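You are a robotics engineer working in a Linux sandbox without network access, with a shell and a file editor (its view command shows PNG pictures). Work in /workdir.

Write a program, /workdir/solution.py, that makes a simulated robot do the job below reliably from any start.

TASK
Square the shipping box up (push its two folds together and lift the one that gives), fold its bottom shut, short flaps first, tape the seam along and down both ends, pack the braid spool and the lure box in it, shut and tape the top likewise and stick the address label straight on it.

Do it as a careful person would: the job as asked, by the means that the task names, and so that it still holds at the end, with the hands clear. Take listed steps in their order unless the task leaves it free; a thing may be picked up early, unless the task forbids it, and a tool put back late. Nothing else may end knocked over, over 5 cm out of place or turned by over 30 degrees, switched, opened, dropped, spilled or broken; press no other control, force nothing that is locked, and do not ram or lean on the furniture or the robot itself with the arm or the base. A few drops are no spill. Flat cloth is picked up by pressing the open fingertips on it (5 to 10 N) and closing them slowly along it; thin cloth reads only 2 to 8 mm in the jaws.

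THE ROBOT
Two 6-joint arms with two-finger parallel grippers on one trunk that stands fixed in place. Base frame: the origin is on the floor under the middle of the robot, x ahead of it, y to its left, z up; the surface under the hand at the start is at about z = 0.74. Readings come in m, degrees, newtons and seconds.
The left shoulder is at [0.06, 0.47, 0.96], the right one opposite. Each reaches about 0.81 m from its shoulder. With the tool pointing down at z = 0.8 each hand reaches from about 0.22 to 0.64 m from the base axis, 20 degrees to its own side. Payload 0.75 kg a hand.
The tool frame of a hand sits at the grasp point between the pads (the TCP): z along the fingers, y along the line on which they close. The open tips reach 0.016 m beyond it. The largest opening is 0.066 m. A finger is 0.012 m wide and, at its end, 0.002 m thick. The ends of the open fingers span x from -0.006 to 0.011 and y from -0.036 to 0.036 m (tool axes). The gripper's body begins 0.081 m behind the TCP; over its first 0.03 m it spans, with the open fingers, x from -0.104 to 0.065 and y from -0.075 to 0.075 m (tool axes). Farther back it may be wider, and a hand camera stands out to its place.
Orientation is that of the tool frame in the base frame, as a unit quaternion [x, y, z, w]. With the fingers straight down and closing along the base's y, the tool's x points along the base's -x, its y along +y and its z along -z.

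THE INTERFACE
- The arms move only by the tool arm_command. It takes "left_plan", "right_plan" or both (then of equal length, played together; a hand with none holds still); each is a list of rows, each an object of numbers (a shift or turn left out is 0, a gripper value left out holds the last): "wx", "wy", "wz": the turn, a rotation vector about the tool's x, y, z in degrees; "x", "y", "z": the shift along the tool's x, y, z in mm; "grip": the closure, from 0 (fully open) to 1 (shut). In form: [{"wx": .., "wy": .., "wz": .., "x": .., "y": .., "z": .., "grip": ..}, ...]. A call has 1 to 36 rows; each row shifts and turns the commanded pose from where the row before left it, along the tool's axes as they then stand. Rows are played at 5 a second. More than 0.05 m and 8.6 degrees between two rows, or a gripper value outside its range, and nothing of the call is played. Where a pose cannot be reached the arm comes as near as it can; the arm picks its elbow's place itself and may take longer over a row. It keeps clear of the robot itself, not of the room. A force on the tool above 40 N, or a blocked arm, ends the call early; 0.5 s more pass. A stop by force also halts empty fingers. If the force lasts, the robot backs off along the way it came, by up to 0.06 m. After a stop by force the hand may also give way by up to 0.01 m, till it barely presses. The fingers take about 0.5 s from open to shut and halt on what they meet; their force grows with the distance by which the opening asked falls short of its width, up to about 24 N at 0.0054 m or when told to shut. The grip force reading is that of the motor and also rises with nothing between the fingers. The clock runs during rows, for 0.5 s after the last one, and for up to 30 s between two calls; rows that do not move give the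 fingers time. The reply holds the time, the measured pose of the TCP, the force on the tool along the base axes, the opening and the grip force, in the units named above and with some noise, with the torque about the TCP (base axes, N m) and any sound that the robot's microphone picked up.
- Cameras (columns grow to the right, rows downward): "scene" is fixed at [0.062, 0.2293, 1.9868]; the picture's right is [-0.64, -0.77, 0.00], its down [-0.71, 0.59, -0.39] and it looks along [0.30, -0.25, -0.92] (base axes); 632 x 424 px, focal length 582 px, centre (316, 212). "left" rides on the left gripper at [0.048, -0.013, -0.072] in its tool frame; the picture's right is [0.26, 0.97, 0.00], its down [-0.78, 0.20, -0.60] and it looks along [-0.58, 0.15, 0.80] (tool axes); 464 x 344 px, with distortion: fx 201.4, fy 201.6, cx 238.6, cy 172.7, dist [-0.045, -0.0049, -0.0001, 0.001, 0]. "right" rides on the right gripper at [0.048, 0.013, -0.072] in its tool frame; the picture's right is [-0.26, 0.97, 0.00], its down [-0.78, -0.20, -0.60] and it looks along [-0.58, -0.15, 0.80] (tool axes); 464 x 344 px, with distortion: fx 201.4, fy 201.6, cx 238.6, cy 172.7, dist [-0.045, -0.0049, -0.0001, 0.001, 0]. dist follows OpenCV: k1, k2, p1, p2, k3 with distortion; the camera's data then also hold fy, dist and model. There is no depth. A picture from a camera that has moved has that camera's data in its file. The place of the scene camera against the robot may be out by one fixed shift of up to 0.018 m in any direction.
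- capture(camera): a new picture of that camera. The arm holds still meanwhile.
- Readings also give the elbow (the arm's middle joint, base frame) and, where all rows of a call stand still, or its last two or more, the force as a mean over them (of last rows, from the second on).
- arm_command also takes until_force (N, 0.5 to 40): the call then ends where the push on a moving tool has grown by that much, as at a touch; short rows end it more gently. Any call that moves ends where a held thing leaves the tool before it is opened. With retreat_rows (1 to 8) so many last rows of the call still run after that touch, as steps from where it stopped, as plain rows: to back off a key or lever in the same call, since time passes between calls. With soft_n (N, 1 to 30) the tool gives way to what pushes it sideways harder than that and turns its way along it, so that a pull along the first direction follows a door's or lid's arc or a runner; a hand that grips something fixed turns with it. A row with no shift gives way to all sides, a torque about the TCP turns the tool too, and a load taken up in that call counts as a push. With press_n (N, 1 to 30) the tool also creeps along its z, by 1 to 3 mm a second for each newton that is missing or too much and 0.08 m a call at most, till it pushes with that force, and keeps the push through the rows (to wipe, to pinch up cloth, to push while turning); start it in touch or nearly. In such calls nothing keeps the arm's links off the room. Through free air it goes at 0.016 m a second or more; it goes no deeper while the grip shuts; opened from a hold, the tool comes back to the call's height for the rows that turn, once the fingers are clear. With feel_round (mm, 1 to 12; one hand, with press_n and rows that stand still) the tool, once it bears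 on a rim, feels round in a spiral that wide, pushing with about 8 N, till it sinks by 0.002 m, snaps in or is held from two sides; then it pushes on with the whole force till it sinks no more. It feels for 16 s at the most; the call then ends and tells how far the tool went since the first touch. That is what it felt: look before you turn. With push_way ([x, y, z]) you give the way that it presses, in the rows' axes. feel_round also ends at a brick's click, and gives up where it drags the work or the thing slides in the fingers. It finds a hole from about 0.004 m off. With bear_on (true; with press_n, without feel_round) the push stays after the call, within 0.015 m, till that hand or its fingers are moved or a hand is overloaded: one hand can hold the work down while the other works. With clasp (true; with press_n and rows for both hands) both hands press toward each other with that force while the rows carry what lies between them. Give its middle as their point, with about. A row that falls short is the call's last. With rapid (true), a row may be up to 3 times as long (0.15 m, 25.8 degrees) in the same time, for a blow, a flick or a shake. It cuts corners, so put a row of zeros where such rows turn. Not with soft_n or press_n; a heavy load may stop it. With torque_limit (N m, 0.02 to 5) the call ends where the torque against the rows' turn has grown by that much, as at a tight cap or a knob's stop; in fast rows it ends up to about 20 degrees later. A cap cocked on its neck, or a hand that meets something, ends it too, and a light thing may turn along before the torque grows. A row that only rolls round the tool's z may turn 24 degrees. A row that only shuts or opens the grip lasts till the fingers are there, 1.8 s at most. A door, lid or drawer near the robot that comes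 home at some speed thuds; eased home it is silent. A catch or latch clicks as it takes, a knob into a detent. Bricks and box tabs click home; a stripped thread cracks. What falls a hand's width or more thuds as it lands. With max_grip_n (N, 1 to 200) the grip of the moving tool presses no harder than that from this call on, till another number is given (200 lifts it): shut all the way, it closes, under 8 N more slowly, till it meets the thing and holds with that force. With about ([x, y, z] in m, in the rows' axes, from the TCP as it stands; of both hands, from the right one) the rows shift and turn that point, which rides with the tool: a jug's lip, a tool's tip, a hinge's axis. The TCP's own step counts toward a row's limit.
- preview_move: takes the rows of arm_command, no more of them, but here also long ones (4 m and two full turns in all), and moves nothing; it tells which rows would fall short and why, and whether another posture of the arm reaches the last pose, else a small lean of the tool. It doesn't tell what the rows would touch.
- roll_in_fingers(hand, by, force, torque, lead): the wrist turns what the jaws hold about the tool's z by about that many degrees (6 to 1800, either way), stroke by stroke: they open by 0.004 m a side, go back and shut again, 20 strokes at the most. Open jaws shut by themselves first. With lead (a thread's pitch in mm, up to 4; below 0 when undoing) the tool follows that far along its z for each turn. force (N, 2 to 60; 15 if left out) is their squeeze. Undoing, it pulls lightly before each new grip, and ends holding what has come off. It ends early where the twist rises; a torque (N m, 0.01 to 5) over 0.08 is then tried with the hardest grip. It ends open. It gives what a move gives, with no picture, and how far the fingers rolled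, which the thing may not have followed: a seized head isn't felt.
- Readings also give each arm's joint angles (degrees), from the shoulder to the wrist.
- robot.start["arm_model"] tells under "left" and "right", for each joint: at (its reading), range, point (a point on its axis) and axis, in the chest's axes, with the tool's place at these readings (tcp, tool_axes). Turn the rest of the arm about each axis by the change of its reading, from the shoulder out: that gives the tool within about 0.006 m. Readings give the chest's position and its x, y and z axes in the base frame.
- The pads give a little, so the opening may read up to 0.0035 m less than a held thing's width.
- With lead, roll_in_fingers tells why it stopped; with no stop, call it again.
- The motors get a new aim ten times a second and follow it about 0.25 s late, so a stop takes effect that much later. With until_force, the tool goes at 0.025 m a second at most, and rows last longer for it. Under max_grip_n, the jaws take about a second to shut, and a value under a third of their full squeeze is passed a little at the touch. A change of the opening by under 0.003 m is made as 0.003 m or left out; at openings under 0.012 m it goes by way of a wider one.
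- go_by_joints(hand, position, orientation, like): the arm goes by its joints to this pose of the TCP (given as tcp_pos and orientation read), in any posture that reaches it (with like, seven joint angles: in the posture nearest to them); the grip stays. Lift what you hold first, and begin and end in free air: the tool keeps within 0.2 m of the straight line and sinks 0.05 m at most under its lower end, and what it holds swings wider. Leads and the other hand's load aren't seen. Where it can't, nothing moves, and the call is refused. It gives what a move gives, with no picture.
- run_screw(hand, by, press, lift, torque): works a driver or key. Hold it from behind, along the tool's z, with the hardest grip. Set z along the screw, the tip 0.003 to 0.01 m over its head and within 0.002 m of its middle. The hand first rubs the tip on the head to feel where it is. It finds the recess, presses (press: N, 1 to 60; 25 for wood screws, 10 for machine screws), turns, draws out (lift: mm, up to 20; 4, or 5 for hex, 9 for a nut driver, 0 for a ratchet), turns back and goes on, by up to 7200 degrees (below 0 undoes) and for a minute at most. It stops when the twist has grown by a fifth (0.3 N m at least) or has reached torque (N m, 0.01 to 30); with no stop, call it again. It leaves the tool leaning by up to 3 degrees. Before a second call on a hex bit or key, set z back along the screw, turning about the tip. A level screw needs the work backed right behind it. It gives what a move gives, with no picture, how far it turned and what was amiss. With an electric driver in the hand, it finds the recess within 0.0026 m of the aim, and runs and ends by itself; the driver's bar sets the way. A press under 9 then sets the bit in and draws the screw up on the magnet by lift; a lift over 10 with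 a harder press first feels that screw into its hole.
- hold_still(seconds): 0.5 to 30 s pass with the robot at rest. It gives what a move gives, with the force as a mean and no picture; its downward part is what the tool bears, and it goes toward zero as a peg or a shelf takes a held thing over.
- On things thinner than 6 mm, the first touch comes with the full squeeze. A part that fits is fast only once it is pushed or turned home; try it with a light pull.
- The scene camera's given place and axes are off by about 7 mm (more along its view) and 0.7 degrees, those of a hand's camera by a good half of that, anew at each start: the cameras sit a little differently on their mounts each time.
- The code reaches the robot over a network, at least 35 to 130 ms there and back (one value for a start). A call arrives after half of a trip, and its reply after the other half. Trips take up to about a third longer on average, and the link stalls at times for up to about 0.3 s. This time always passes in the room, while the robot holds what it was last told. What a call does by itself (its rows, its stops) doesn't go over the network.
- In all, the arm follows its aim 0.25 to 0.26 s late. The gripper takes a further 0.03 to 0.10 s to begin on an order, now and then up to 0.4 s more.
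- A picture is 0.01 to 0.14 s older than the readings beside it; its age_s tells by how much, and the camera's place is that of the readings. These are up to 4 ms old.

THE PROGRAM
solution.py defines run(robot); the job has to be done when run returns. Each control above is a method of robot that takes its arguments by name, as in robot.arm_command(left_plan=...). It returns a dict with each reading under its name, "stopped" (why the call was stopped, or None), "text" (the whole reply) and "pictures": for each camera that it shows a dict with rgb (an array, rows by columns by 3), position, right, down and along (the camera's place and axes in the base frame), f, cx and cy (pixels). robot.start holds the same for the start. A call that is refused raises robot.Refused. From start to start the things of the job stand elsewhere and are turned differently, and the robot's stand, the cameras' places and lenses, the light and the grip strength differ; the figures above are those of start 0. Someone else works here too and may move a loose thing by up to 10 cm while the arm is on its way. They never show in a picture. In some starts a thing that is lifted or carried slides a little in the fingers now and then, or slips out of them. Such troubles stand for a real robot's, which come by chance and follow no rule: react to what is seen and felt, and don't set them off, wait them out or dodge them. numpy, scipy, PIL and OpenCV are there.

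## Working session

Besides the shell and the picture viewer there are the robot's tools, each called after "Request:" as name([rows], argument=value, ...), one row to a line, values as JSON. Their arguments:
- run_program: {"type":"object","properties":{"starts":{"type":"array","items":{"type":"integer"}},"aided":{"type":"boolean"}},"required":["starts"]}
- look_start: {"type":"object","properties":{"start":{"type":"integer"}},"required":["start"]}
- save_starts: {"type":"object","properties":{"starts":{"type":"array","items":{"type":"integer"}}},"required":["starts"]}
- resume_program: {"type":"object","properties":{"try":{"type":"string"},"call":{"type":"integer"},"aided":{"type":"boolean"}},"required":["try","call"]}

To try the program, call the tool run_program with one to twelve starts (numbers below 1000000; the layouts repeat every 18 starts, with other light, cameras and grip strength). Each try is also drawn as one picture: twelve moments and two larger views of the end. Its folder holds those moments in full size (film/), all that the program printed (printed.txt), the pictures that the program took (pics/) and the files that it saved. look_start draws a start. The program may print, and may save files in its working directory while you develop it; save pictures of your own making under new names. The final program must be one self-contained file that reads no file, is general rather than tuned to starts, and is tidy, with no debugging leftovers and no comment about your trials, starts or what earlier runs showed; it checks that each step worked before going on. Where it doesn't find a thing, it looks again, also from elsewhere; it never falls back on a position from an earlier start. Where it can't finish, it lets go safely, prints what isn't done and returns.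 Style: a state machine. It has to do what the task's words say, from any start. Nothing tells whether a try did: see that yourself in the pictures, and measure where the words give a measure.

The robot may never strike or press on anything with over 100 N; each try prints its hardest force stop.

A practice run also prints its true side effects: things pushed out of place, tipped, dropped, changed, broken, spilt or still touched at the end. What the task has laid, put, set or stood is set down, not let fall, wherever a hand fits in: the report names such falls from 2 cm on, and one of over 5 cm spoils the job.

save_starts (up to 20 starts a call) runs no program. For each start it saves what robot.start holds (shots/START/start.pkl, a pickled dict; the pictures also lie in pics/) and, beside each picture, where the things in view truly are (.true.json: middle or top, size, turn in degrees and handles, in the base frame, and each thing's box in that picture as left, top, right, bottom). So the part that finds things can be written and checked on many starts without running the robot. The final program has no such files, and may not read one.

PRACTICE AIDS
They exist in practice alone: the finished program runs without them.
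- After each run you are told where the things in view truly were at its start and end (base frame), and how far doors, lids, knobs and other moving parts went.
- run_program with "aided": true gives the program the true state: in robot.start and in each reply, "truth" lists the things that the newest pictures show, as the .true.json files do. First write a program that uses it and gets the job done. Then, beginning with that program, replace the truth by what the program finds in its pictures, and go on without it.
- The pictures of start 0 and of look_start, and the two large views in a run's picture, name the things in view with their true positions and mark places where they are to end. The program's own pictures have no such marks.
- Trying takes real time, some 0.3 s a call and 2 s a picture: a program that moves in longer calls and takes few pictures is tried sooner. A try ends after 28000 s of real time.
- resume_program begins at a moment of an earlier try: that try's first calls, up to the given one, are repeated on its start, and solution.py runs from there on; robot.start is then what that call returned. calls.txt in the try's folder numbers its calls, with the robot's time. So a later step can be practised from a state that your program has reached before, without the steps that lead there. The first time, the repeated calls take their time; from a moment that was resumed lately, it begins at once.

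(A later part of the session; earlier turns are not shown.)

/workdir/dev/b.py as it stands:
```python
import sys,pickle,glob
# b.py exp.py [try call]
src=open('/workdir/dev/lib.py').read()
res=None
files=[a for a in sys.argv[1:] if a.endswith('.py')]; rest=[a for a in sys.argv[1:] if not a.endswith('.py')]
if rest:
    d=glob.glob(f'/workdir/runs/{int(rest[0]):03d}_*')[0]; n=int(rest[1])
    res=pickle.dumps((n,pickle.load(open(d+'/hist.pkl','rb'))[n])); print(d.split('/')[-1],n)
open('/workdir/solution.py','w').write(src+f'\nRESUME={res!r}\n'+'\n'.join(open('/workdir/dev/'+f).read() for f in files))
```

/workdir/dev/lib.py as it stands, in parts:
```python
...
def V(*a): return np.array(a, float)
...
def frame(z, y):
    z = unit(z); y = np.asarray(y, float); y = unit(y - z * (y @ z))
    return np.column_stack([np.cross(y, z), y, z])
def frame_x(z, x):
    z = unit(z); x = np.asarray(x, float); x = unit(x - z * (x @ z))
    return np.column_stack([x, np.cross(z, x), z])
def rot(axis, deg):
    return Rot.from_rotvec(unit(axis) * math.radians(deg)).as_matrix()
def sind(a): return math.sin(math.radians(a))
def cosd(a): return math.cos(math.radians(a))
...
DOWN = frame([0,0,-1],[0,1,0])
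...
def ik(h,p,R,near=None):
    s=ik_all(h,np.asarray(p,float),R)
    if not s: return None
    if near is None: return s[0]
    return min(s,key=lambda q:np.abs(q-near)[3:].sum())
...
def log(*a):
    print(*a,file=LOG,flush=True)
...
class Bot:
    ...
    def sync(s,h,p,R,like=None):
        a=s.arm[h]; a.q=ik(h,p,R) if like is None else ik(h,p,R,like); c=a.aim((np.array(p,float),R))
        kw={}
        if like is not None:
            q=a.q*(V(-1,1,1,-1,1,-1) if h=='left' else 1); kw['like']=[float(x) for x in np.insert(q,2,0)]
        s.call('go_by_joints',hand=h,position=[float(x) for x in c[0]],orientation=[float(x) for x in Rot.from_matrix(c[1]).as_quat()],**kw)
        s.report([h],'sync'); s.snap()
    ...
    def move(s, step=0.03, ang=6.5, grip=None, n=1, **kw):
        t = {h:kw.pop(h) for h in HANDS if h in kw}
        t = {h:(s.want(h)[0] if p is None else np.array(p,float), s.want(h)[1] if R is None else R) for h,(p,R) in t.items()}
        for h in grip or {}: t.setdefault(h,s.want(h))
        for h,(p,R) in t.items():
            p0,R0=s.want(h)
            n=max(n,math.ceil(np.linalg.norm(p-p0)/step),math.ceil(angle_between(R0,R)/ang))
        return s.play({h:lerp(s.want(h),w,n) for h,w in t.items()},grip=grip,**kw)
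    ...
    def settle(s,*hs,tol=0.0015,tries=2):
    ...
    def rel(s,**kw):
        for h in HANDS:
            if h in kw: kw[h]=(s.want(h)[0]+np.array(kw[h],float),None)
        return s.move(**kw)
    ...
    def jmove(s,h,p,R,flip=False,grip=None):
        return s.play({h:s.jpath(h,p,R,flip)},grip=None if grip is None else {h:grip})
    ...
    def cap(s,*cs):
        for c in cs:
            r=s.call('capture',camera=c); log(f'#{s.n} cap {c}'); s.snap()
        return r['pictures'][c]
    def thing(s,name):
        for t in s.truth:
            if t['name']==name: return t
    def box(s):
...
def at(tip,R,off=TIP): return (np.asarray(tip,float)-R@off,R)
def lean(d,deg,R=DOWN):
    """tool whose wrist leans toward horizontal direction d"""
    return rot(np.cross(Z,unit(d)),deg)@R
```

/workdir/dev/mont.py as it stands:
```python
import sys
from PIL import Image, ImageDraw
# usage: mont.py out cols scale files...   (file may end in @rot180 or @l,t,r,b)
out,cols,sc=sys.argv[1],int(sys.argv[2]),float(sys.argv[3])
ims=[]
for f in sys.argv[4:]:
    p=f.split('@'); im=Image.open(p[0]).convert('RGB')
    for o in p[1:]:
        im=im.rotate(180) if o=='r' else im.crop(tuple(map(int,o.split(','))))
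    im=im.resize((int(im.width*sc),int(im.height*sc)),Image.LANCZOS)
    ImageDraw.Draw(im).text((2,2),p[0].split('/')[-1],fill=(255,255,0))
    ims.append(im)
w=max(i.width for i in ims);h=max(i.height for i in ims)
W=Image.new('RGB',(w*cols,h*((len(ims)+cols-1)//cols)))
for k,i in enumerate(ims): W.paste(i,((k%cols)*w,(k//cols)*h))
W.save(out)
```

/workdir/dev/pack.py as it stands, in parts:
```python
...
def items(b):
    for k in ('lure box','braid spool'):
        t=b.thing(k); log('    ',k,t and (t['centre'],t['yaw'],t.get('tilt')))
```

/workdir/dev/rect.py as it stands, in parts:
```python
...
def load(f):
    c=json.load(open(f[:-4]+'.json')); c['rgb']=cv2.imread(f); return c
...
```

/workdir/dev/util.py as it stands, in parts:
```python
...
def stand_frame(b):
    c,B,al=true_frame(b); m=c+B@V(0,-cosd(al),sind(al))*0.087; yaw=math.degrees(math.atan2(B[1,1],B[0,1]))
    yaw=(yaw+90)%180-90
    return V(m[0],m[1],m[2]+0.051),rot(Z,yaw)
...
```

Request:
resume_program(try="063_start4", call=226, aided=true)

```text
start 4: the program ran to its end; ended at 482 s after 44 calls; force stops 0; side effects: none; picture: runs/064_start4/film.png
truly, at the start (base frame, m): shipping box middle [0.45, -0.09, 0.742], turned -90.0 degrees; braid spool middle [0.41, 0.085, 0.76], turned -173.0 degrees; shipping box inside top [0.405, -0.09, 0.828], turned -90.0 degrees; lure box middle [0.389, 0.234, 0.757], turned -20.0 degrees; address label middle [0.57, 0.14, 0.815], turned -90.0 degrees; shipping box front bottom flap middle [0.356, -0.09, 0.742], turned to 0.0 degrees (shut 90.0, open 0.0); shipping box left bottom flap middle [0.36, -0.055, 0.749], turned to 0.0 degrees (shut 90.0, open 0.0); shipping box back bottom flap middle [0.356, -0.26, 0.752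], turned to 0.0 degrees (shut 90.0, open 0.0); shipping box left wall middle [0.45, -0.055, 0.749], turned to 2.0 degrees (shut 90.0, open 0.0); shipping box back wall middle [0.45, -0.26, 0.752], turned to 178.0 degrees (shut 90.0, open 0.0); label feeder middle [0.596, 0.14, 0.777], turned -90.0 degrees; shipping box left top flap middle [0.54, -0.055, 0.749], turned to 0.0 degrees (shut 90.0, open 0.0); shipping box front top flap middle [0.544, -0.09, 0.742], turned to 0.0 degrees (shut 90.0, open 0.0); shipping box back top flap middle [0.544, -0.26, 0.752], turned to 0.0 degrees (shut 90.0, open 0.0); black crank grip middle [0.48, 0.485, 0.766], turned -90.0 degrees; gold cap nut middle [0.55, 0.5, 0.757], turned -90.0 degrees
truly, at the end (base frame, m): shipping box middle [0.341, 0.024, 0.794], turned 1.0 degrees; braid spool middle [0.374, -0.086, 0.767], turned -154.0 degrees; shipping box inside top [0.342, -0.063, 0.748], turned 1.0 degrees; lure box middle [0.314, -0.057, 0.765], turned -87.0 degrees; address label middle [0.57, 0.14, 0.815], turned -90.0 degrees; shipping box back wall middle [0.35, -0.15, 0.792], turned to 92.2 degrees (shut 90.0, open 0.0); shipping box back top flap middle [0.35, -0.15, 0.886], turned to 0.8 degrees (shut 90.0, open 0.0); shipping box back bottom flap middle [0.349, -0.106, 0.742], turned to 89.6 degrees (shut 90.0, open 0.0); shipping box left bottom flap middle [0.267, -0.062, 0.746], turned to 89.9 degrees (shut 90.0, open 0.0); shipping box right bottom flap middle [0.424, -0.063, 0.746], turned to 89.9 degrees (shut 90.0, open 0.0); shipping box left wall middle [0.224, -0.065, 0.793], turned to 87.8 degrees (shut 90.0, open 0.0); shipping box front top flap middle [0.341, 0.022, 0.887], turned to 1.0 degrees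 (shut 90.0, open 0.0); shipping box left top flap middle [0.224, -0.066, 0.883], turned to 1.3 degrees (shut 90.0, open 0.0); shipping box right wall middle [0.467, -0.061, 0.793], turned to 87.8 degrees (shut 90.0, open 0.0); shipping box right top flap middle [0.467, -0.062, 0.883], turned to 0.3 degrees (shut 90.0, open 0.0); shipping box front bottom flap middle [0.342, -0.019, 0.743], turned to 90.1 degrees (shut 90.0, open 0.0)
truly, parts that move: shipping box front bottom flap turns from 90 (shut) to 0 (open) degrees: 0 at the start, 0 to 90.2 on the way, 90.1 at the end; shipping box left bottom flap turns from 90 (shut) to 0 (open) degrees: 0 at the start, 0 to 89.9 on the way, 89.9 at the end; shipping box back bottom flap turns from 90 (shut) to 0 (open) degrees: 0 at the start, 0 to 89.6 on the way, 89.6 at the end; shipping box left wall turns from 90 (shut) to 0 (open) degrees: 2 at the start, 2 to 87.8 on the way, 87.8 at the end; shipping box back wall turns from 90 (shut) to 0 (open) degrees: 178 at the start, 92.2 to 178 on the way, 92.2 at the end; shipping box left top flap turns from 90 (shut) to 0 (open) degrees: 0 at the start, 0 to 1.3 on the way, 1.3 at the end; shipping box front top flap turns from 90 (shut) to 0 (open) degrees: 0 at the start, 0 to 1 on the way, 1 at the end; shipping box back top flap turns from 90 (shut) to 0 (open) degrees: 0 at the start, 0 to 0.8 on the way, 0.8 at the end
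```

```bash
cd /workdir/dev; ./L; ./P 3 0.8 left
```

```text
/workdir/runs/064_start4
#228  r 352 -251 896 e 1 -1 -2 F 2 0 2 w66
#229  r 352 -251 796 e 1 0 -2 F -4 -2 3 w66
#230  r 351 -164 796 e 2 -1 -2 F -4 -2 3 w66
    BOX[0.341, 0.027, 0.792] y2 t90 babof=90 fbof=90 ftf=1 lbof=90 ltf=1 rbof=90 rw=88
#231  r 351 -215 823 e 1 -1 -5 F 5 2 -5 w66
    BOX[0.341, 0.027, 0.792] y2 t90 babof=90 fbof=90 ftf=1 lbof=90 ltf=1 lw=88 rbof=90 rw=88
[ 0.34720838 -0.05971012  0.842     ] [0.99955039 0.02998351 0.        ]
#233  l 311 -84 992 e -4 0 2 F -6 10 -3 w44
#234 settle l 318 -82 991 e 4 1 1 F -5 9 -3 w44
#235 settle l 315 -84 987 e 0 0 -3 F 5 -10 2 w44
     lure box ([0.316, -0.056, 0.975], -87.0, 1)
     braid spool ([0.41, 0.085, 0.76], -173.0, 0)
    BOX[0.341, 0.027, 0.792] y2 t90 babof=90 fbof=90 ftf=1 lbof=90 ltf=1 lw=88 rbof=90 rw=88
#238  l 313 -83 884 e -2 1 0 F 1 0 2 w44
     lure box ([0.314, -0.055, 0.872], -86.0, 2)
     braid spool ([0.41, 0.085, 0.76], -173.0, 0)
    BOX[0.341, 0.027, 0.792] y2 t90 babof=90 fbof=90 ftf=1 lbof=90 ltf=1 lw=88 rbof=90 rw=88
#240  l 313 -84 780 e -2 0 -2 F 1 0 2 w44
     lure box ([0.314, -0.056, 0.768], -86.0, 2)
     braid spool ([0.41, 0.085, 0.76], -173.0, 0)
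    BOX[0.341, 0.027, 0.792] y2 t90 babof=90 fbof=90 ftf=1 lbof=90 ltf=1 lw=88 rbof=90 rw=88
#243  l 313 -84 780 e -2 -1 -2 F 0 -2 2 w56
     lure box ([0.317, -0.056, 0.765], -86.0, 8)
     braid spool ([0.41, 0.085, 0.76], -173.0, 0)
#244  l 315 -84 983 e 0 0 -6 F 1 -2 -3 w56
#245  l 360 167 1012 e 0 0 -3 F 4 -4 0 w56
     lure box ([0.317, -0.056, 0.765], -86.0, 8)
     braid spool ([0.41, 0.085, 0.76], -173.0, 0)
    BOX[0.341, 0.027, 0.792] y2 t90 babof=90 fbof=90 ftf=1 lbof=90 ltf=1 lw=88 rbof=90 rw=88
#247  l 409 88 970 e -1 0 -1 F -5 4 0 w66
#248  l 408 88 821 e -2 -1 -1 F 1 -1 3 w66
#249 settle l 412 90 821 e 2 1 -1 F -4 3 1 w66
#250 settle l 408 89 819 e -2 1 -3 F 5 -5 -2 w66
#252  l 408 88 772 e -2 -1 0 F 1 0 2 w66
     lure box ([0.317, -0.056, 0.765], -86.0, 8)
     braid spool ([0.41, 0.085, 0.76], -173.0, 0)
#254  l 408 88 770 e -2 -1 -2 F 0 0 2 w51
     lure box ([0.317, -0.056, 0.765], -86.0, 8)
     braid spool ([0.411, 0.085, 0.76], -173.0, 0)
#255  l 409 89 1011 e -1 0 -4 F 1 -1 -4 w51
     lure box ([0.317, -0.056, 0.765], -86.0, 8)
     braid spool ([0.41, 0.085, 1.0], -174.0, 0)
#257  l 364 -84 990 e -4 -1 1 F -7 12 -4 w51
#258 settle l 372 -81 982 e 4 2 -8 F 8 -14 2 w51
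#259 settle l 368 -82 990 e 0 0 1 F 0 0 -4 w51
     lure box ([0.317, -0.056, 0.765], -86.0, 8)
     braid spool ([0.373, -0.085, 0.979], -158.0, 1)
    BOX[0.341, 0.027, 0.792] y2 t90 babof=90 fbof=90 ftf=1 lbof=90 ltf=1 lw=88 rbof=90 rw=88
#262  l 367 -85 890 e -1 -2 6 F 1 -3 2 w51
     lure box ([0.317, -0.056, 0.765], -86.0, 8)
     braid spool ([0.372, -0.086, 0.877], -158.0, 0)
    BOX[0.341, 0.027, 0.792] y2 t90 babof=90 fbof=90 ftf=1 lbof=90 ltf=1 lw=88 rbof=90 rw=88
#264  l 370 -86 797 e 2 -3 14 F 0 2 6 w51
     lure box ([0.319, -0.057, 0.767], -86.0, 13)
     braid spool ([0.376, -0.087, 0.785], -157.0, 1)
    BOX[0.341, 0.026, 0.794] y2 t90 babof=90 fbof=90 ftf=1 lbof=90 ltf=1 lw=88 rbof=90 rw=88
#267  l 372 -86 798 e 4 -3 14 F -2 3 1 w66
     lure box ([0.315, -0.058, 0.765], -87.0, 8)
     braid spool ([0.374, -0.086, 0.767], -154.0, 7)
#268  l 368 -82 998 e 0 1 8 F -7 11 -2 w66
#269  l 360 166 1018 e 0 0 3 F 5 -4 1 w66
     lure box ([0.314, -0.057, 0.765], -87.0, 8)
     braid spool ([0.374, -0.086, 0.767], -154.0, 7)
    BOX[0.341, 0.024, 0.794] y1 t90 babof=90 fbof=90 ftf=1 lbof=90 ltf=1 lw=88 rbof=90 rw=88
```

View /tmp/a.png

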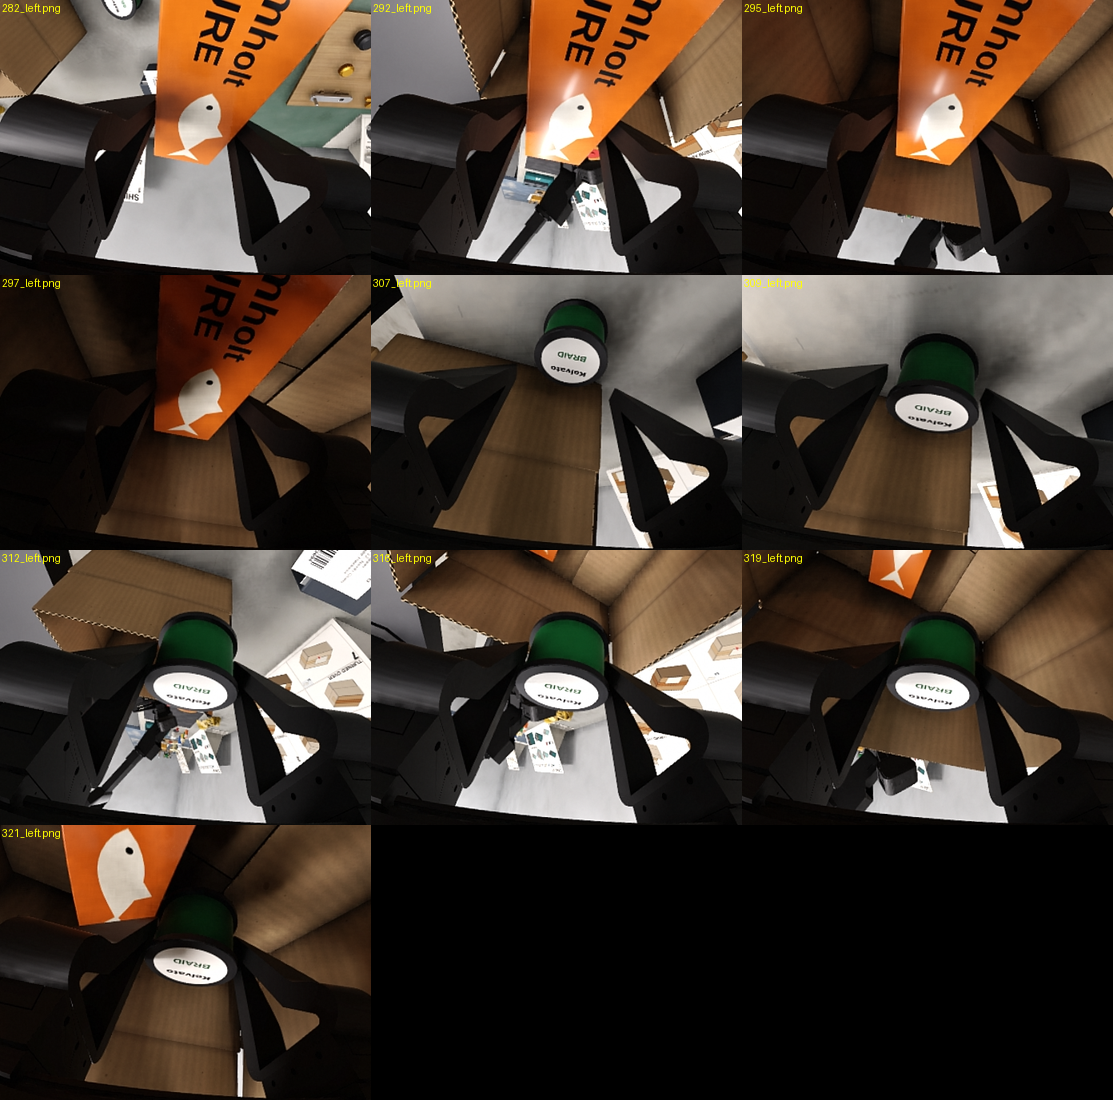

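```bash
cd /workdir; ls runs/064_start4 runs/064_start4/pics | head -50; cat runs/064_start4/pics/312_left.json; echo; cat runs/064_start4/pics/312_left.true.json 2>/dev/null | head -c 3000; cat dev/rect.py; du -sh runs
```

```text
runs/064_start4:
calls.txt
film
film.png
hist.pkl
log.txt
pics
printed.txt
solution.py

runs/064_start4/pics:
282_left.json
282_left.png
283_scene.json
283_scene.png
288_scene.json
288_scene.png
292_left.json
292_left.png
293_scene.json
293_scene.png
295_left.json
295_left.png
297_left.json
297_left.png
298_scene.json
298_scene.png
302_scene.json
302_scene.png
307_left.json
307_left.png
309_left.json
309_left.png
312_left.json
312_left.png
316_left.json
316_left.png
317_scene.json
317_scene.png
319_left.json
319_left.png
321_left.json
321_left.png
322_scene.json
322_scene.png
326_scene.json
326_scene.png
{"position": [0.3952, 0.1632, 1.057], "right": [0.9657, 0.2358, -0.1093], "down": [0.2097, -0.4584, 0.8637], "along": [0.1536, -0.8569, -0.492], "f": 201.4, "cx": 238.6, "cy": 172.7, "fy": 201.6, "dist": [-0.045, -0.0049, -0.0001, 0.001, 0], "model": "radial", "age_s": 0.079}
import cv2,numpy as np,json,sys
def load(f):
    c=json.load(open(f[:-4]+'.json')); c['rgb']=cv2.imread(f); return c
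def project(c,P):
    P=np.asarray(P,float); d=P-np.array(c['position']); x=d@np.array(c['right']); y=d@np.array(c['down']); z=d@np.array(c['along'])
    u=x/z; v=y/z
    if 'dist' in c:
        k1,k2,p1,p2,k3=c['dist']; r2=np.minimum(u*u+v*v,4); k=1+k1*r2+k2*r2*r2+k3*r2**3
        u,v=u*k+2*p1*u*v+p2*(r2+2*u*u),v*k+p1*(r2+2*v*v)+2*p2*u*v
    U=c['f']*u+c['cx']; W=c.get('fy',c['f'])*v+c['cy']
    return np.where(z>0,U,-1),np.where(z>0,W,-1)
def rect(c,o,ex,ey,w,h,res):
    a,b=np.meshgrid(np.arange(-w/2,w/2,res),np.arange(h/2,-h/2,-res))
    P=np.array(o)+a[...,None]*np.array(ex)+b[...,None]*np.array(ey)
    U,W=project(c,P)
    return cv2.remap(c['rgb'],U.astype('f4'),W.astype('f4'),cv2.INTER_CUBIC)
375M	runs
```

```bash
cd /workdir; python3 - <<'E'
import json,pickle
d=json.load(open('shots/4/pics/000_scene.true.json'))
for t in (d['things'] if isinstance(d,dict) else d):
    if 'shipping' in t['name']: print({k:v for k,v in t.items() if k not in('box',)})
s=pickle.load(open('shots/4/start.pkl','rb'))
print(s.keys()); print({k:v for k,v in s['pictures']['left'].items() if k!='rgb'}); print(s['arm_model']['left'])
E
```

```text
{'name': 'shipping box', 'centre': [0.45, -0.09, 0.742], 'size': [0.24, 0.101, 0.004], 'yaw': -90.0, 'tilt': 0, 'foot_top_z': [0.74, 0.743]}
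{'name': 'shipping box inside', 'top': [0.405, -0.09, 0.828], 'size': [0.228, 0.158], 'yaw': -90.0}
{'name': 'shipping box front bottom flap', 'centre': [0.356, -0.09, 0.742], 'handles': [[0.321, -0.051, 0.742]], 'moves': 'turns', 'axis': [0.0, 1.0, 0.0], 'pivot': [0.399, -0.09, 0.742], 'now': 0.0, 'shut_open': [90.0, 0.0]}
{'name': 'shipping box left bottom flap', 'centre': [0.36, -0.055, 0.749], 'handles': [[0.325, -0.082, 0.75]], 'moves': 'turns', 'axis': [0.0, -1.0, 0.03], 'pivot': [0.403, -0.055, 0.749], 'now': 0.0, 'shut_open': [90.0, 0.0]}
{'name': 'shipping box back bottom flap', 'centre': [0.356, -0.26, 0.752], 'handles': [[0.321, -0.299, 0.752]], 'moves': 'turns', 'axis': [0.0, -1.0, 0.0], 'pivot': [0.399, -0.26, 0.752], 'now': 0.0, 'shut_open': [90.0, 0.0]}
{'name': 'shipping box left wall', 'centre': [0.45, -0.055, 0.749], 'moves': 'turns', 'axis': [-1.0, 0.0, 0.0], 'pivot': [0.45, -0.14, 0.75], 'now': 2.0, 'shut_open': [90.0, 0.0]}
{'name': 'shipping box back wall', 'centre': [0.45, -0.26, 0.752], 'moves': 'turns', 'axis': [-1.0, 0.0, 0.0], 'pivot': [0.45, -0.38, 0.75], 'now': 178.0, 'shut_open': [90.0, 0.0]}
{'name': 'shipping box left top flap', 'centre': [0.54, -0.055, 0.749], 'handles': [[0.575, -0.055, 0.749]], 'moves': 'turns', 'axis': [0.0, 1.0, -0.03], 'pivot': [0.497, -0.055, 0.749], 'now': 0.0, 'shut_open': [90.0, 0.0]}
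{'name': 'shipping box front top flap', 'centre': [0.544, -0.09, 0.742], 'handles': [[0.579, -0.09, 0.742]], 'moves': 'turns', 'axis': [0.0, -1.0, 0.0], 'pivot': [0.501, -0.09, 0.742], 'now': 0.0, 'shut_open': [90.0, 0.0]}
{'name': 'shipping box back top flap', 'centre': [0.544, -0.26, 0.752], 'handles': [[0.579, -0.26, 0.752]], 'moves': 'turns', 'axis': [0.0, 1.0, 0.0], 'pivot': [0.501, -0.26, 0.752], 'now': 0.0, 'shut_open': [90.0, 0.0]}
dict_keys(['stopped', 'text', 't', 'left_tcp_pos', 'left_orientation', 'left_ft_force', 'left_wrist_torque', 'left_gripper_width', 'left_grip_force', 'left_joint angles', 'left_elbow', 'right_tcp_pos', 'right_orientation', 'right_ft_force', 'right_wrist_torque', 'right_gripper_width', 'right_grip_force', 'right_joint angles', 'right_elbow', 'chest position', 'chest axes', 'pictures', 'arm_model'])
{'position': array([0.3237, 0.177 , 1.0897]), 'right': array([-0.2545,  0.9669,  0.0169]), 'down': array([0.7859, 0.1966, 0.5862]), 'along': array([ 0.5635,  0.1624, -0.81  ]), 'f': 201.4, 'cx': 238.6, 'cy': 172.7, 'fy': 201.6, 'dist': array([-0.045 , -0.0049, -0.0001,  0.001 ,  0.    ]), 'model': 'radial', 'age_s': 0.083}
{'at': [41.81, 12.46, 0.0, 82.09, 0.08, 86.73, 41.63], 'range': [[-175.0, 175.0], [-104.0, 70.0], [0.0, 0.0], [2.0, 178.0], [-175.0, 175.0], [-105.0, 126.0], [-175.0, 175.0]], 'point': [[0.06, 0.47, -0.048], [0.06, 0.47, 0.0], [0.06, 0.47, 0.0], [0.1516, 0.3881, 0.2801], [0.3002, 0.2552, 0.2642], [0.3745, 0.1887, 0.2563], [0.3727, 0.1902, 0.1516]], 'axis': [[0.0, 0.0, -1.0], [0.6666, 0.7454, 0.0], [0.0, 0.0, 0.0], [0.6666, 0.7454, 0.0], [-0.7431, 0.6645, 0.0793], [0.6665, 0.7455, -0.0013], [0.0175, -0.0138, 0.9998]], 'slides': [False, False, False, False, False, False, False], 'tcp': [0.3711, 0.1915, 0.0566], 'tool_axes': [[-0.9999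, 0.0021, 0.0167], [0.0023, 0.9999, 0.0138], [-0.0167, 0.0138, -0.9998]]}
```

```bash
cd /workdir/dev; cat > label.py <<'E'
def label_pose(tip,d,p=25,s=1):
    return at(tip,frame(d*cosd(p)-Z*sind(p),s*Z))
def lab(b):
    t=b.thing('address label'); log('    label',t and {k:v for k,v in t.items() if k not in('name','box')})
E
cat > f4.py <<'E'
def exp(b):
    b.sync('right',V(0.40,-0.48,1.05),DOWN); b.cap('scene'); m,S=stand_frame(b); b.mem.update(m=m,S=S)
    t=b.thing('address label'); d=rot(Z,t['yaw']+90)@X; e=V(*t['centre'])-d*0.057; b.mem.update(e=e,d=d)
    for s in (1,-1): log(s,ik('left',*label_pose(e,d,s=s)).round(),ik('left',*label_pose(m+S@V(-0.04,0.043,0),S[:,0],s=s)).round())
    s=1
    b.sync('left',*label_pose(e-d*0.06+Z*0.08,d,s=s)); b.move(left=label_pose(e-d*0.03+Z*0.012,d,s=s),grip={'left':0.4}); b.settle('left'); b.cap('left')
    b.move(left=label_pose(e+d*0.014-Z*0.003,d,s=s),step=0.008); b.cap('left'); lab(b)
    b.move(grip={'left':1},n=4); b.cap('left'); lab(b)
    b.rel(left=-d*0.02+Z*0.01,step=0.005); b.cap('left'); lab(b)
    b.rel(left=-d*0.04+Z*0.02,step=0.005); b.cap('left'); lab(b)
    b.rel(left=-d*0.05+Z*0.06,step=0.01); b.cap('left','scene'); lab(b)
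E
python3 b.py util.py label.py f4.py 60 183
```

```text
060_start4 183
```

Request:
resume_program(try="060_start4", call=183, aided=true)

```text
start 4: the program ran to its end; ended at 366 s after 18 calls; force stops 0; side effects: order label is still touched; picture: runs/065_start4/film.png
truly, at the start (base frame, m): shipping box middle [0.45, -0.09, 0.742], turned -90.0 degrees; braid spool middle [0.41, 0.085, 0.76], turned -173.0 degrees; shipping box inside top [0.405, -0.09, 0.828], turned -90.0 degrees; lure box middle [0.389, 0.234, 0.757], turned -20.0 degrees; address label middle [0.57, 0.14, 0.815], turned -90.0 degrees; shipping box front bottom flap middle [0.356, -0.09, 0.742], turned to 0.0 degrees (shut 90.0, open 0.0); shipping box left bottom flap middle [0.36, -0.055, 0.749], turned to 0.0 degrees (shut 90.0, open 0.0); shipping box back bottom flap middle [0.356, -0.26, 0.752], turned to 0.0 degrees (shut 90.0, open 0.0); shipping box left wall middle [0.45, -0.055, 0.749], turned to 2.0 degrees (shut 90.0, open 0.0); shipping box back wall middle [0.45, -0.26, 0.752], turned to 178.0 degrees (shut 90.0, open 0.0); label feeder middle [0.596, 0.14, 0.777], turned -90.0 degrees; shipping box left top flap middle [0.54, -0.055, 0.749], turned to 0.0 degrees (shut 90.0, open 0.0); shipping box front top flap middle [0.544, -0.09, 0.742], turned to 0.0 degrees (shut 90.0, open 0.0); shipping box back top flap middle [0.544, -0.26, 0.752], turned to 0.0 degrees (shut 90.0, open 0.0); black crank grip middle [0.48, 0.485, 0.766], turned -90.0 degrees; gold cap nut middle [0.55, 0.5, 0.757], turned -90.0 degrees
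truly, at the end (base frame, m): shipping box middle [0.436, -0.043, 0.876], turned 149.0 degrees; braid spool middle [0.41, 0.085, 0.76], turned -173.0 degrees; shipping box inside top [0.391, -0.117, 0.921], turned 149.0 degrees; lure box middle [0.389, 0.234, 0.757], turned -20.0 degrees; address label middle [0.448, 0.142, 0.875], turned -89.0 degrees; shipping box front bottom flap middle [0.413, -0.08, 0.927], turned to 90.2 degrees (shut 90.0, open 0.0); shipping box front top flap middle [0.435, -0.043, 0.783], turned to 0.6 degrees (shut 90.0, open 0.0); label feeder middle [0.596, 0.14, 0.777], turned -90.0 degrees; shipping box right wall middle [0.284, -0.054, 0.876], turned to 87.7 degrees (shut 90.0, open 0.0); shipping box right bottom flap middle [0.32, -0.077, 0.923], turned to 90.0 degrees (shut 90.0, open 0.0); shipping box right top flap middle [0.284, -0.053, 0.787], turned to 0.2 degrees (shut 90.0, open 0.0); red tape gun middle [0.467, -0.488, 0.769], turned 11.0 degrees; shipping box back bottom flap middle [0.363, -0.152, 0.928], turned to 89.5 degrees (shut 90.0, open 0.0); shipping box left bottom flap middle [0.457, -0.155, 0.923], turned to 90.0 degrees (shut 90.0, open 0.0); shipping box left wall middle [0.493, -0.178, 0.876], turned to 87.7 degrees (shut 90.0, open 0.0); shipping box back wall middle [0.341, -0.189, 0.876], turned to 92.3 degrees (shut 90.0, open 0.0)
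truly, parts that move: shipping box front bottom flap turns from 90 (shut) to 0 (open) degrees: 0 at the start, 0 to 90.2 on the way, 90.2 at the end; shipping box left bottom flap turns from 90 (shut) to 0 (open) degrees: 0 at the start, 0 to 90 on the way, 90 at the end; shipping box back bottom flap turns from 90 (shut) to 0 (open) degrees: 0 at the start, 0 to 89.5 on the way, 89.5 at the end; shipping box left wall turns from 90 (shut) to 0 (open) degrees: 2 at the start, 2 to 87.7 on the way, 87.7 at the end; shipping box back wall turns from 90 (shut) to 0 (open) degrees: 178 at the start, 92.3 to 178 on the way, 92.3 at the end; shipping box left top flap turns from 90 (shut) to 0 (open) degrees: 0 at the start, 0 to 0 on the way, 0 at the end; shipping box front top flap turns from 90 (shut) to 0 (open) degrees: 0 at the start, 0 to 0.6 on the way, 0.6 at the end; shipping box back top flap turns from 90 (shut) to 0 (open) degrees: 0 at the start, 0 to 0 on the way, 0 at the end
```

```bash
cd /workdir/dev; ./L; ./P 3 0.9 left
```

```text
/workdir/runs/065_start4
#184 sync r 397 -480 1051 e -3 1 1 F 0 0 -3 w66
1 [-52.  41. 103. 106.  48. -51.] [-71.  31.  93.  94.  36. -24.]
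-1 [-52.  41. 103. 106.  48. 129.] [-71.  31.  93.  94.  36. 156.]
#186 sync l 442 144 907 e 3 4 5 F 1 -1 3 w66
#187  l 469 140 832 e 0 -1 -2 F -3 4 3 w40
#188 settle l 468 140 829 e -1 0 -4 F 2 -5 -4 w40
#189 settle l 469 141 834 e 0 1 0 F -1 0 -4 w40
#191  l 514 140 821 e 1 0 3 F -4 4 3 w40
    label {'centre': [0.57, 0.14, 0.815], 'size': [0.076, 0.114, 0.0], 'yaw': -90.0, 'tilt': 0, 'foot_top_z': [0.814, 0.816]}
#193  l 516 139 829 e 3 -1 10 F -10 7 10 w0
    label {'centre': [0.571, 0.14, 0.823], 'size': [0.076, 0.114, 0.0], 'yaw': -90.0, 'tilt': 0, 'foot_top_z': [0.815, 0.831]}
#195  l 492 141 826 e -1 1 -3 F 4 -4 -4 w0
    label {'centre': [0.546, 0.142, 0.823], 'size': [0.076, 0.114, 0.0], 'yaw': -89.0, 'tilt': 20, 'foot_top_z': [0.811, 0.835]}
#197  l 452 140 847 e -1 1 -2 F 4 -4 -4 w0
    label {'centre': [0.507, 0.142, 0.832], 'size': [0.076, 0.114, 0.0], 'yaw': -89.0, 'tilt': 17, 'foot_top_z': [0.815, 0.849]}
#199  l 402 140 907 e -1 1 -1 F 3 -4 -3 w0
    label {'centre': [0.448, 0.142, 0.875], 'size': [0.076, 0.114, 0.0], 'yaw': -89.0, 'tilt': 39, 'foot_top_z': [0.841, 0.909]}
```

View /tmp/a.png

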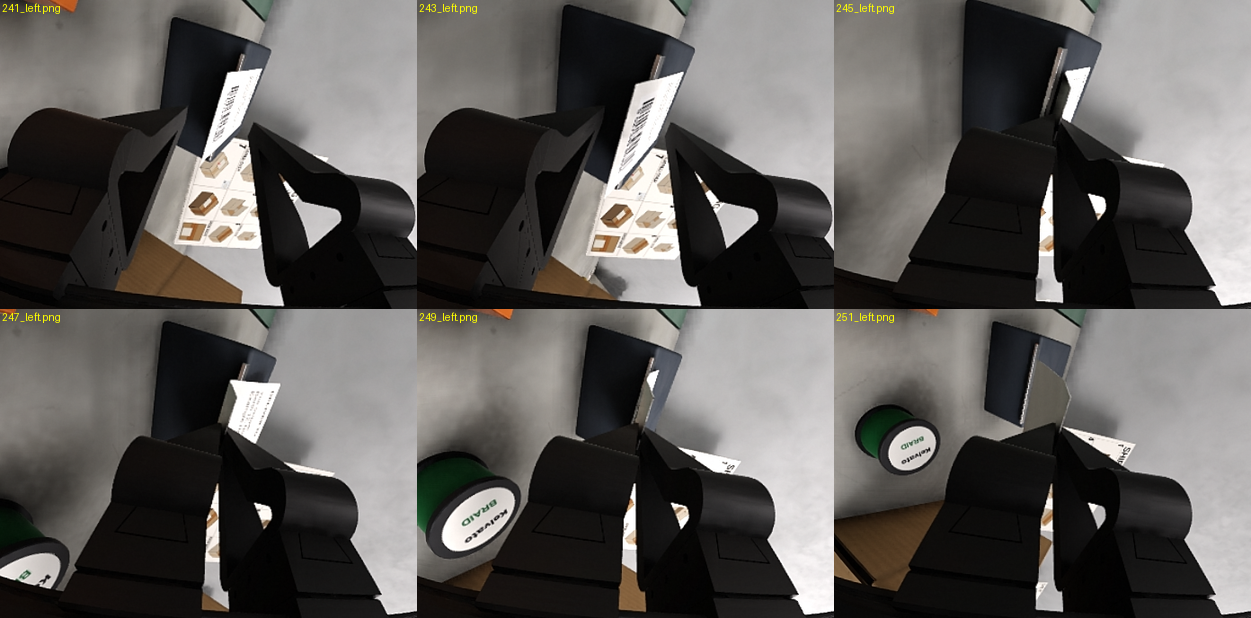

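```bash
cd /workdir/dev; cat > f4.py <<'E'
def exp(b):
    m,S=b.mem['m'],b.mem['S']; d=S[:,0]
    def lab(b):
        t=b.thing('address label'); log('    label',t and ((S.T@(V(*t['centre'])-m)*1000).round(),t['yaw'],t['tilt'],t['foot_top_z']))
    P=lambda a,z,p=20:label_pose(m+S@V(a,0.043,z),d,p)
    b.rel(left=(0,0,0.14)); b.move(left=P(-0.04,0.10)); b.settle('left'); b.cap('left','scene'); lab(b)
    for a,z in ((-0.025,0.07),(-0.028,0.05),(-0.035,0.03),(-0.04,0.015),(-0.042,0.006)):
        b.move(left=P(a,z),step=0.006); b.cap('left'); lab(b)
    R=lambda a,z,l=0.043:at(m+S@V(a,l,z),lean(-S[:,1],15,frame_x(-Z,d)))
    b.jmove('right',*R(0.03,0.06),grip=1); b.move(right=R(0.03,-0.004),step=0.008); b.cap('right','scene'); lab(b)
    b.move(grip={'left':0.8},n=4); b.cap('left'); lab(b)
    b.move(left=P(-0.08,0.012),step=0.005); b.cap('left','scene'); lab(b)
    b.move(left=P(-0.16,0.06)); b.move(right=R(-0.045,-0.004),step=0.008); b.rel(right=(0,-0.05,0.08)); b.cap('right','scene'); lab(b); b.box()
E
python3 b.py util.py label.py f4.py 65 201
```

```text
065_start4 201
```

Request:
resume_program(try="065_start4", call=201, aided=true)

```text
start 4: the program ran to its end; ended at 400 s after 31 calls; force stops 0; side effects: none; picture: runs/066_start4/film.png
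truly, at the start (base frame, m): shipping box middle [0.45, -0.09, 0.742], turned -90.0 degrees; braid spool middle [0.41, 0.085, 0.76], turned -173.0 degrees; shipping box inside top [0.405, -0.09, 0.828], turned -90.0 degrees; lure box middle [0.389, 0.234, 0.757], turned -20.0 degrees; address label middle [0.57, 0.14, 0.815], turned -90.0 degrees; shipping box front bottom flap middle [0.356, -0.09, 0.742], turned to 0.0 degrees (shut 90.0, open 0.0); shipping box left bottom flap middle [0.36, -0.055, 0.749], turned to 0.0 degrees (shut 90.0, open 0.0); shipping box back bottom flap middle [0.356, -0.26, 0.752], turned to 0.0 degrees (shut 90.0, open 0.0); shipping box left wall middle [0.45, -0.055, 0.749], turned to 2.0 degrees (shut 90.0, open 0.0); shipping box back wall middle [0.45, -0.26, 0.752], turned to 178.0 degrees (shut 90.0, open 0.0); label feeder middle [0.596, 0.14, 0.777], turned -90.0 degrees; shipping box left top flap middle [0.54, -0.055, 0.749], turned to 0.0 degrees (shut 90.0, open 0.0); shipping box front top flap middle [0.544, -0.09, 0.742], turned to 0.0 degrees (shut 90.0, open 0.0); shipping box back top flap middle [0.544, -0.26, 0.752], turned to 0.0 degrees (shut 90.0, open 0.0); black crank grip middle [0.48, 0.485, 0.766], turned -90.0 degrees; gold cap nut middle [0.55, 0.5, 0.757], turned -90.0 degrees
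truly, at the end (base frame, m): shipping box middle [0.377, -0.01, 0.876], turned 150.0 degrees; braid spool middle [0.41, 0.085, 0.76], turned -173.0 degrees; shipping box inside top [0.334, -0.085, 0.921], turned 150.0 degrees; lure box middle [0.389, 0.234, 0.757], turned -20.0 degrees; address label middle [0.352, -0.043, 0.929], turned -119.0 degrees; shipping box right bottom flap middle [0.262, -0.046, 0.923], turned to 89.9 degrees (shut 90.0, open 0.0); shipping box left bottom flap middle [0.4, -0.122, 0.923], turned to 89.9 degrees (shut 90.0, open 0.0); shipping box back bottom flap middle [0.307, -0.12, 0.928], turned to 89.5 degrees (shut 90.0, open 0.0); shipping box front bottom flap middle [0.356, -0.048, 0.927], turned to 90.2 degrees (shut 90.0, open 0.0); shipping box right wall middle [0.225, -0.024, 0.876], turned to 87.7 degrees (shut 90.0, open 0.0); shipping box left wall middle [0.437, -0.144, 0.876], turned to 87.7 degrees (shut 90.0, open 0.0); shipping box back wall middle [0.285, -0.158, 0.876], turned to 92.3 degrees (shut 90.0, open 0.0); shipping box right top flap middle [0.226, -0.023, 0.787], turned to 0.2 degrees (shut 90.0, open 0.0); shipping box front top flap middle [0.377, -0.01, 0.783], turned to 0.4 degrees (shut 90.0, open 0.0); shipping box left top flap middle [0.437, -0.144, 0.787], turned to -0.3 degrees (shut 90.0, open 0.0); label feeder middle [0.596, 0.14, 0.777], turned -90.0 degrees
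truly, parts that move: shipping box front bottom flap turns from 90 (shut) to 0 (open) degrees: 0 at the start, 0 to 90.2 on the way, 90.2 at the end; shipping box left bottom flap turns from 90 (shut) to 0 (open) degrees: 0 at the start, 0 to 90 on the way, 89.9 at the end; shipping box back bottom flap turns from 90 (shut) to 0 (open) degrees: 0 at the start, 0 to 89.5 on the way, 89.5 at the end; shipping box left wall turns from 90 (shut) to 0 (open) degrees: 2 at the start, 2 to 87.7 on the way, 87.7 at the end; shipping box back wall turns from 90 (shut) to 0 (open) degrees: 178 at the start, 92.3 to 178 on the way, 92.3 at the end; shipping box left top flap turns from 90 (shut) to 0 (open) degrees: 0 at the start, -0.3 to 0 on the way, -0.3 at the end; shipping box front top flap turns from 90 (shut) to 0 (open) degrees: 0 at the start, 0 to 2.2 on the way, 0.4 at the end; shipping box back top flap turns from 90 (shut) to 0 (open) degrees: 0 at the start, 0 to 0 on the way, 0 at the end
```

```bash
cd /workdir/dev; ./L; ./P 4 0.65
```

```text
/workdir/runs/066_start4
#202  l 402 140 1048 e -1 0 -1 F 0 0 -2 w0
#203  l 359 -50 1035 e -1 1 3 F -2 6 0 w0
#204 settle l 360 -52 1033 e -1 -2 0 F -2 7 1 w0
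#205 settle l 362 -49 1031 e 2 1 -1 F 1 -7 0 w0
    label (array([-8., 46., 73.]), -120.0, 36, [0.969, 1.03])
#208  l 375 -57 1003 e 2 1 1 F -3 7 1 w0
    label (array([ 8., 46., 45.]), -120.0, 35, [0.942, 1.003])
#210  l 374 -54 981 e 3 3 -1 F 0 0 2 w0
    label (array([ 9., 50., 28.]), -120.0, 29, [0.929, 0.981])
#212  l 366 -52 961 e 1 1 -1 F 1 0 3 w0
    label (array([ 4., 47., 18.]), -120.0, 17, [0.929, 0.961])
#214  l 362 -51 946 e 1 0 -1 F 0 -2 1 w0
    label (array([ 1., 47., 11.]), -120.0, 5, [0.929, 0.947])
#216  l 361 -50 942 e 2 0 4 F 1 -1 4 w0
    label (array([-0., 47.,  9.]), -120.0, 1, [0.929, 0.943])
#218  r 460 -204 1022 e 28 -106 19 F -6 -5 -2 w0
#219  r 430 -97 1005 e -2 0 3 F -7 -6 -3 w0
#220  r 430 -95 948 e -1 2 9 F 2 1 13 w0
    label (array([-1., 48.,  8.]), -120.0, 0, [0.929, 0.942])
#223  l 363 -49 948 e 4 1 10 F 1 -1 4 w13
    label (array([-0., 49.,  9.]), -120.0, 0, [0.929, 0.943])
#225  l 330 -30 946 e 3 0 2 F 4 -6 -1 w13
    label (array([-2., 49.,  2.]), -120.0, 0, [0.929, 0.93])
#228  l 258 10 990 e 1 0 -3 F 1 -5 -2 w13
#229  r 374 -62 948 e 7 -3 9 F 6 4 5 w0
#230  r 366 -109 1018 e -2 0 0 F -1 0 -3 w0
    label (array([-66.,  45.,   2.]), -119.0, 0, [0.929, 0.93])
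    BOX[0.377, -0.01, 0.876] y150 t90 babof=90 fbof=90 lbof=90 lw=88 rbof=90 rw=88
```

View /tmp/a.png

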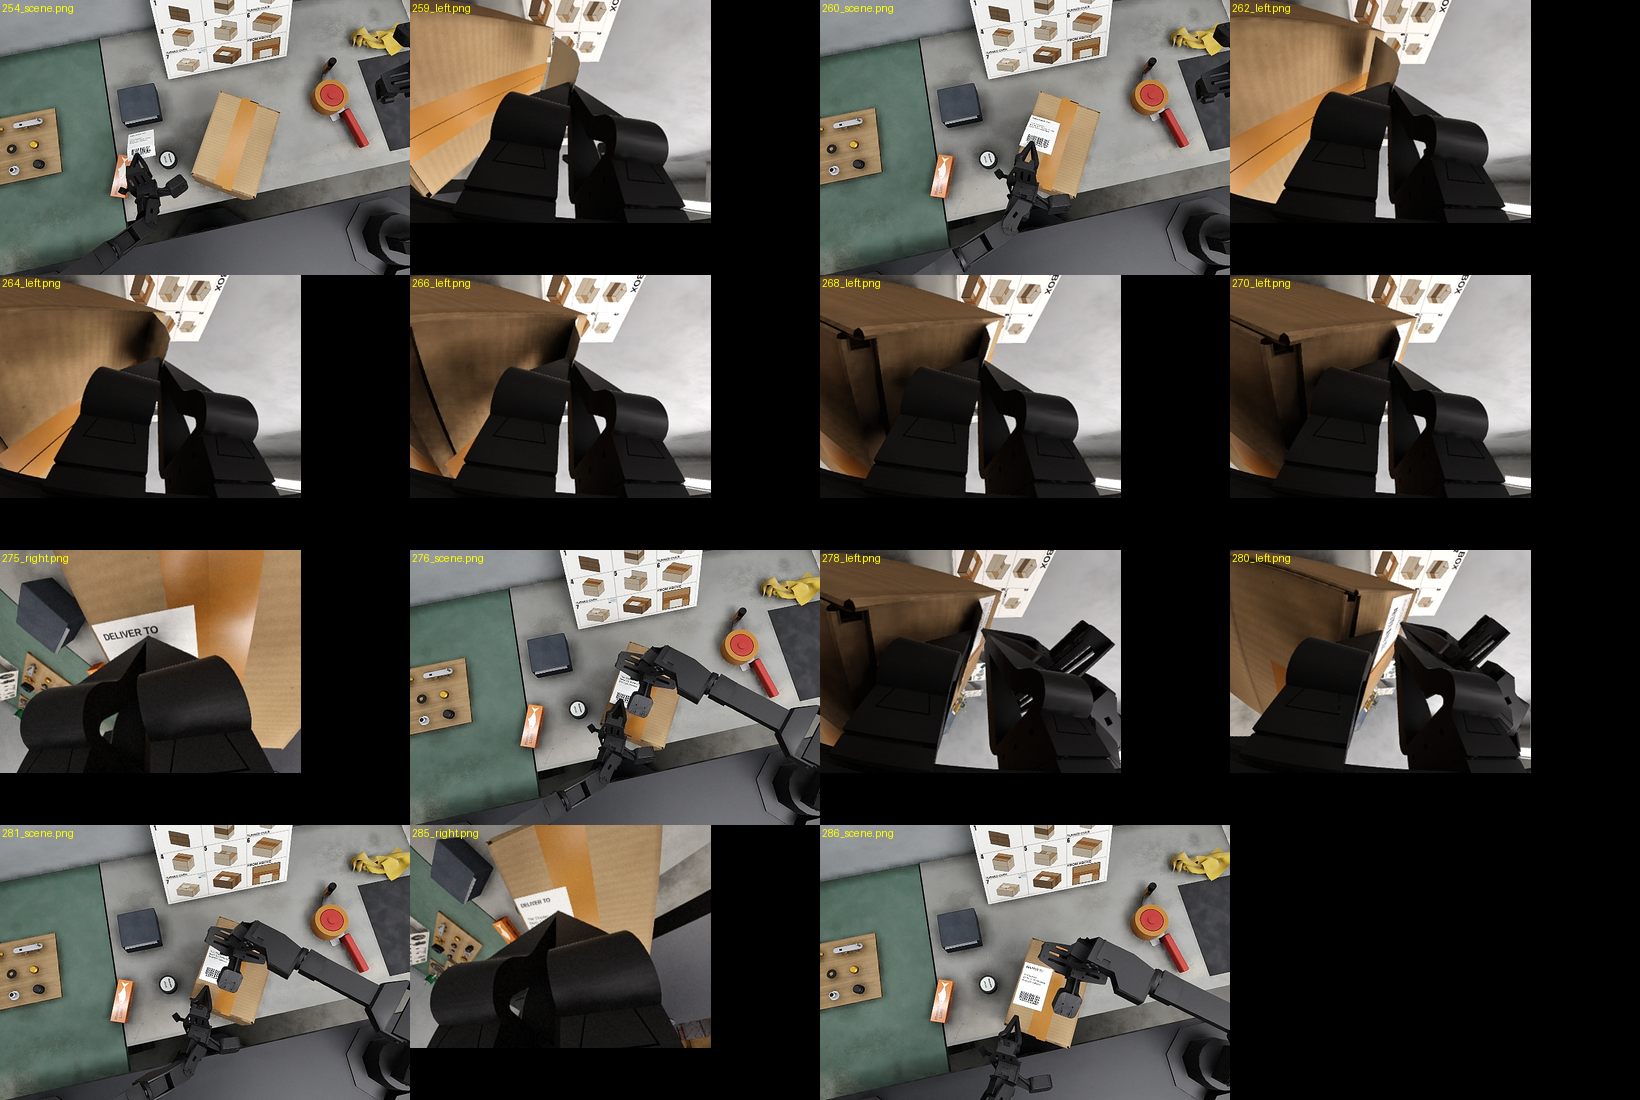

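```bash
cd /workdir; python3 dev/mont.py /tmp/a.png 5 0.6 $(for i in $(seq 0 17); do echo shots/$i/pics/000_scene.png; done)
```

```text
(no output)
```

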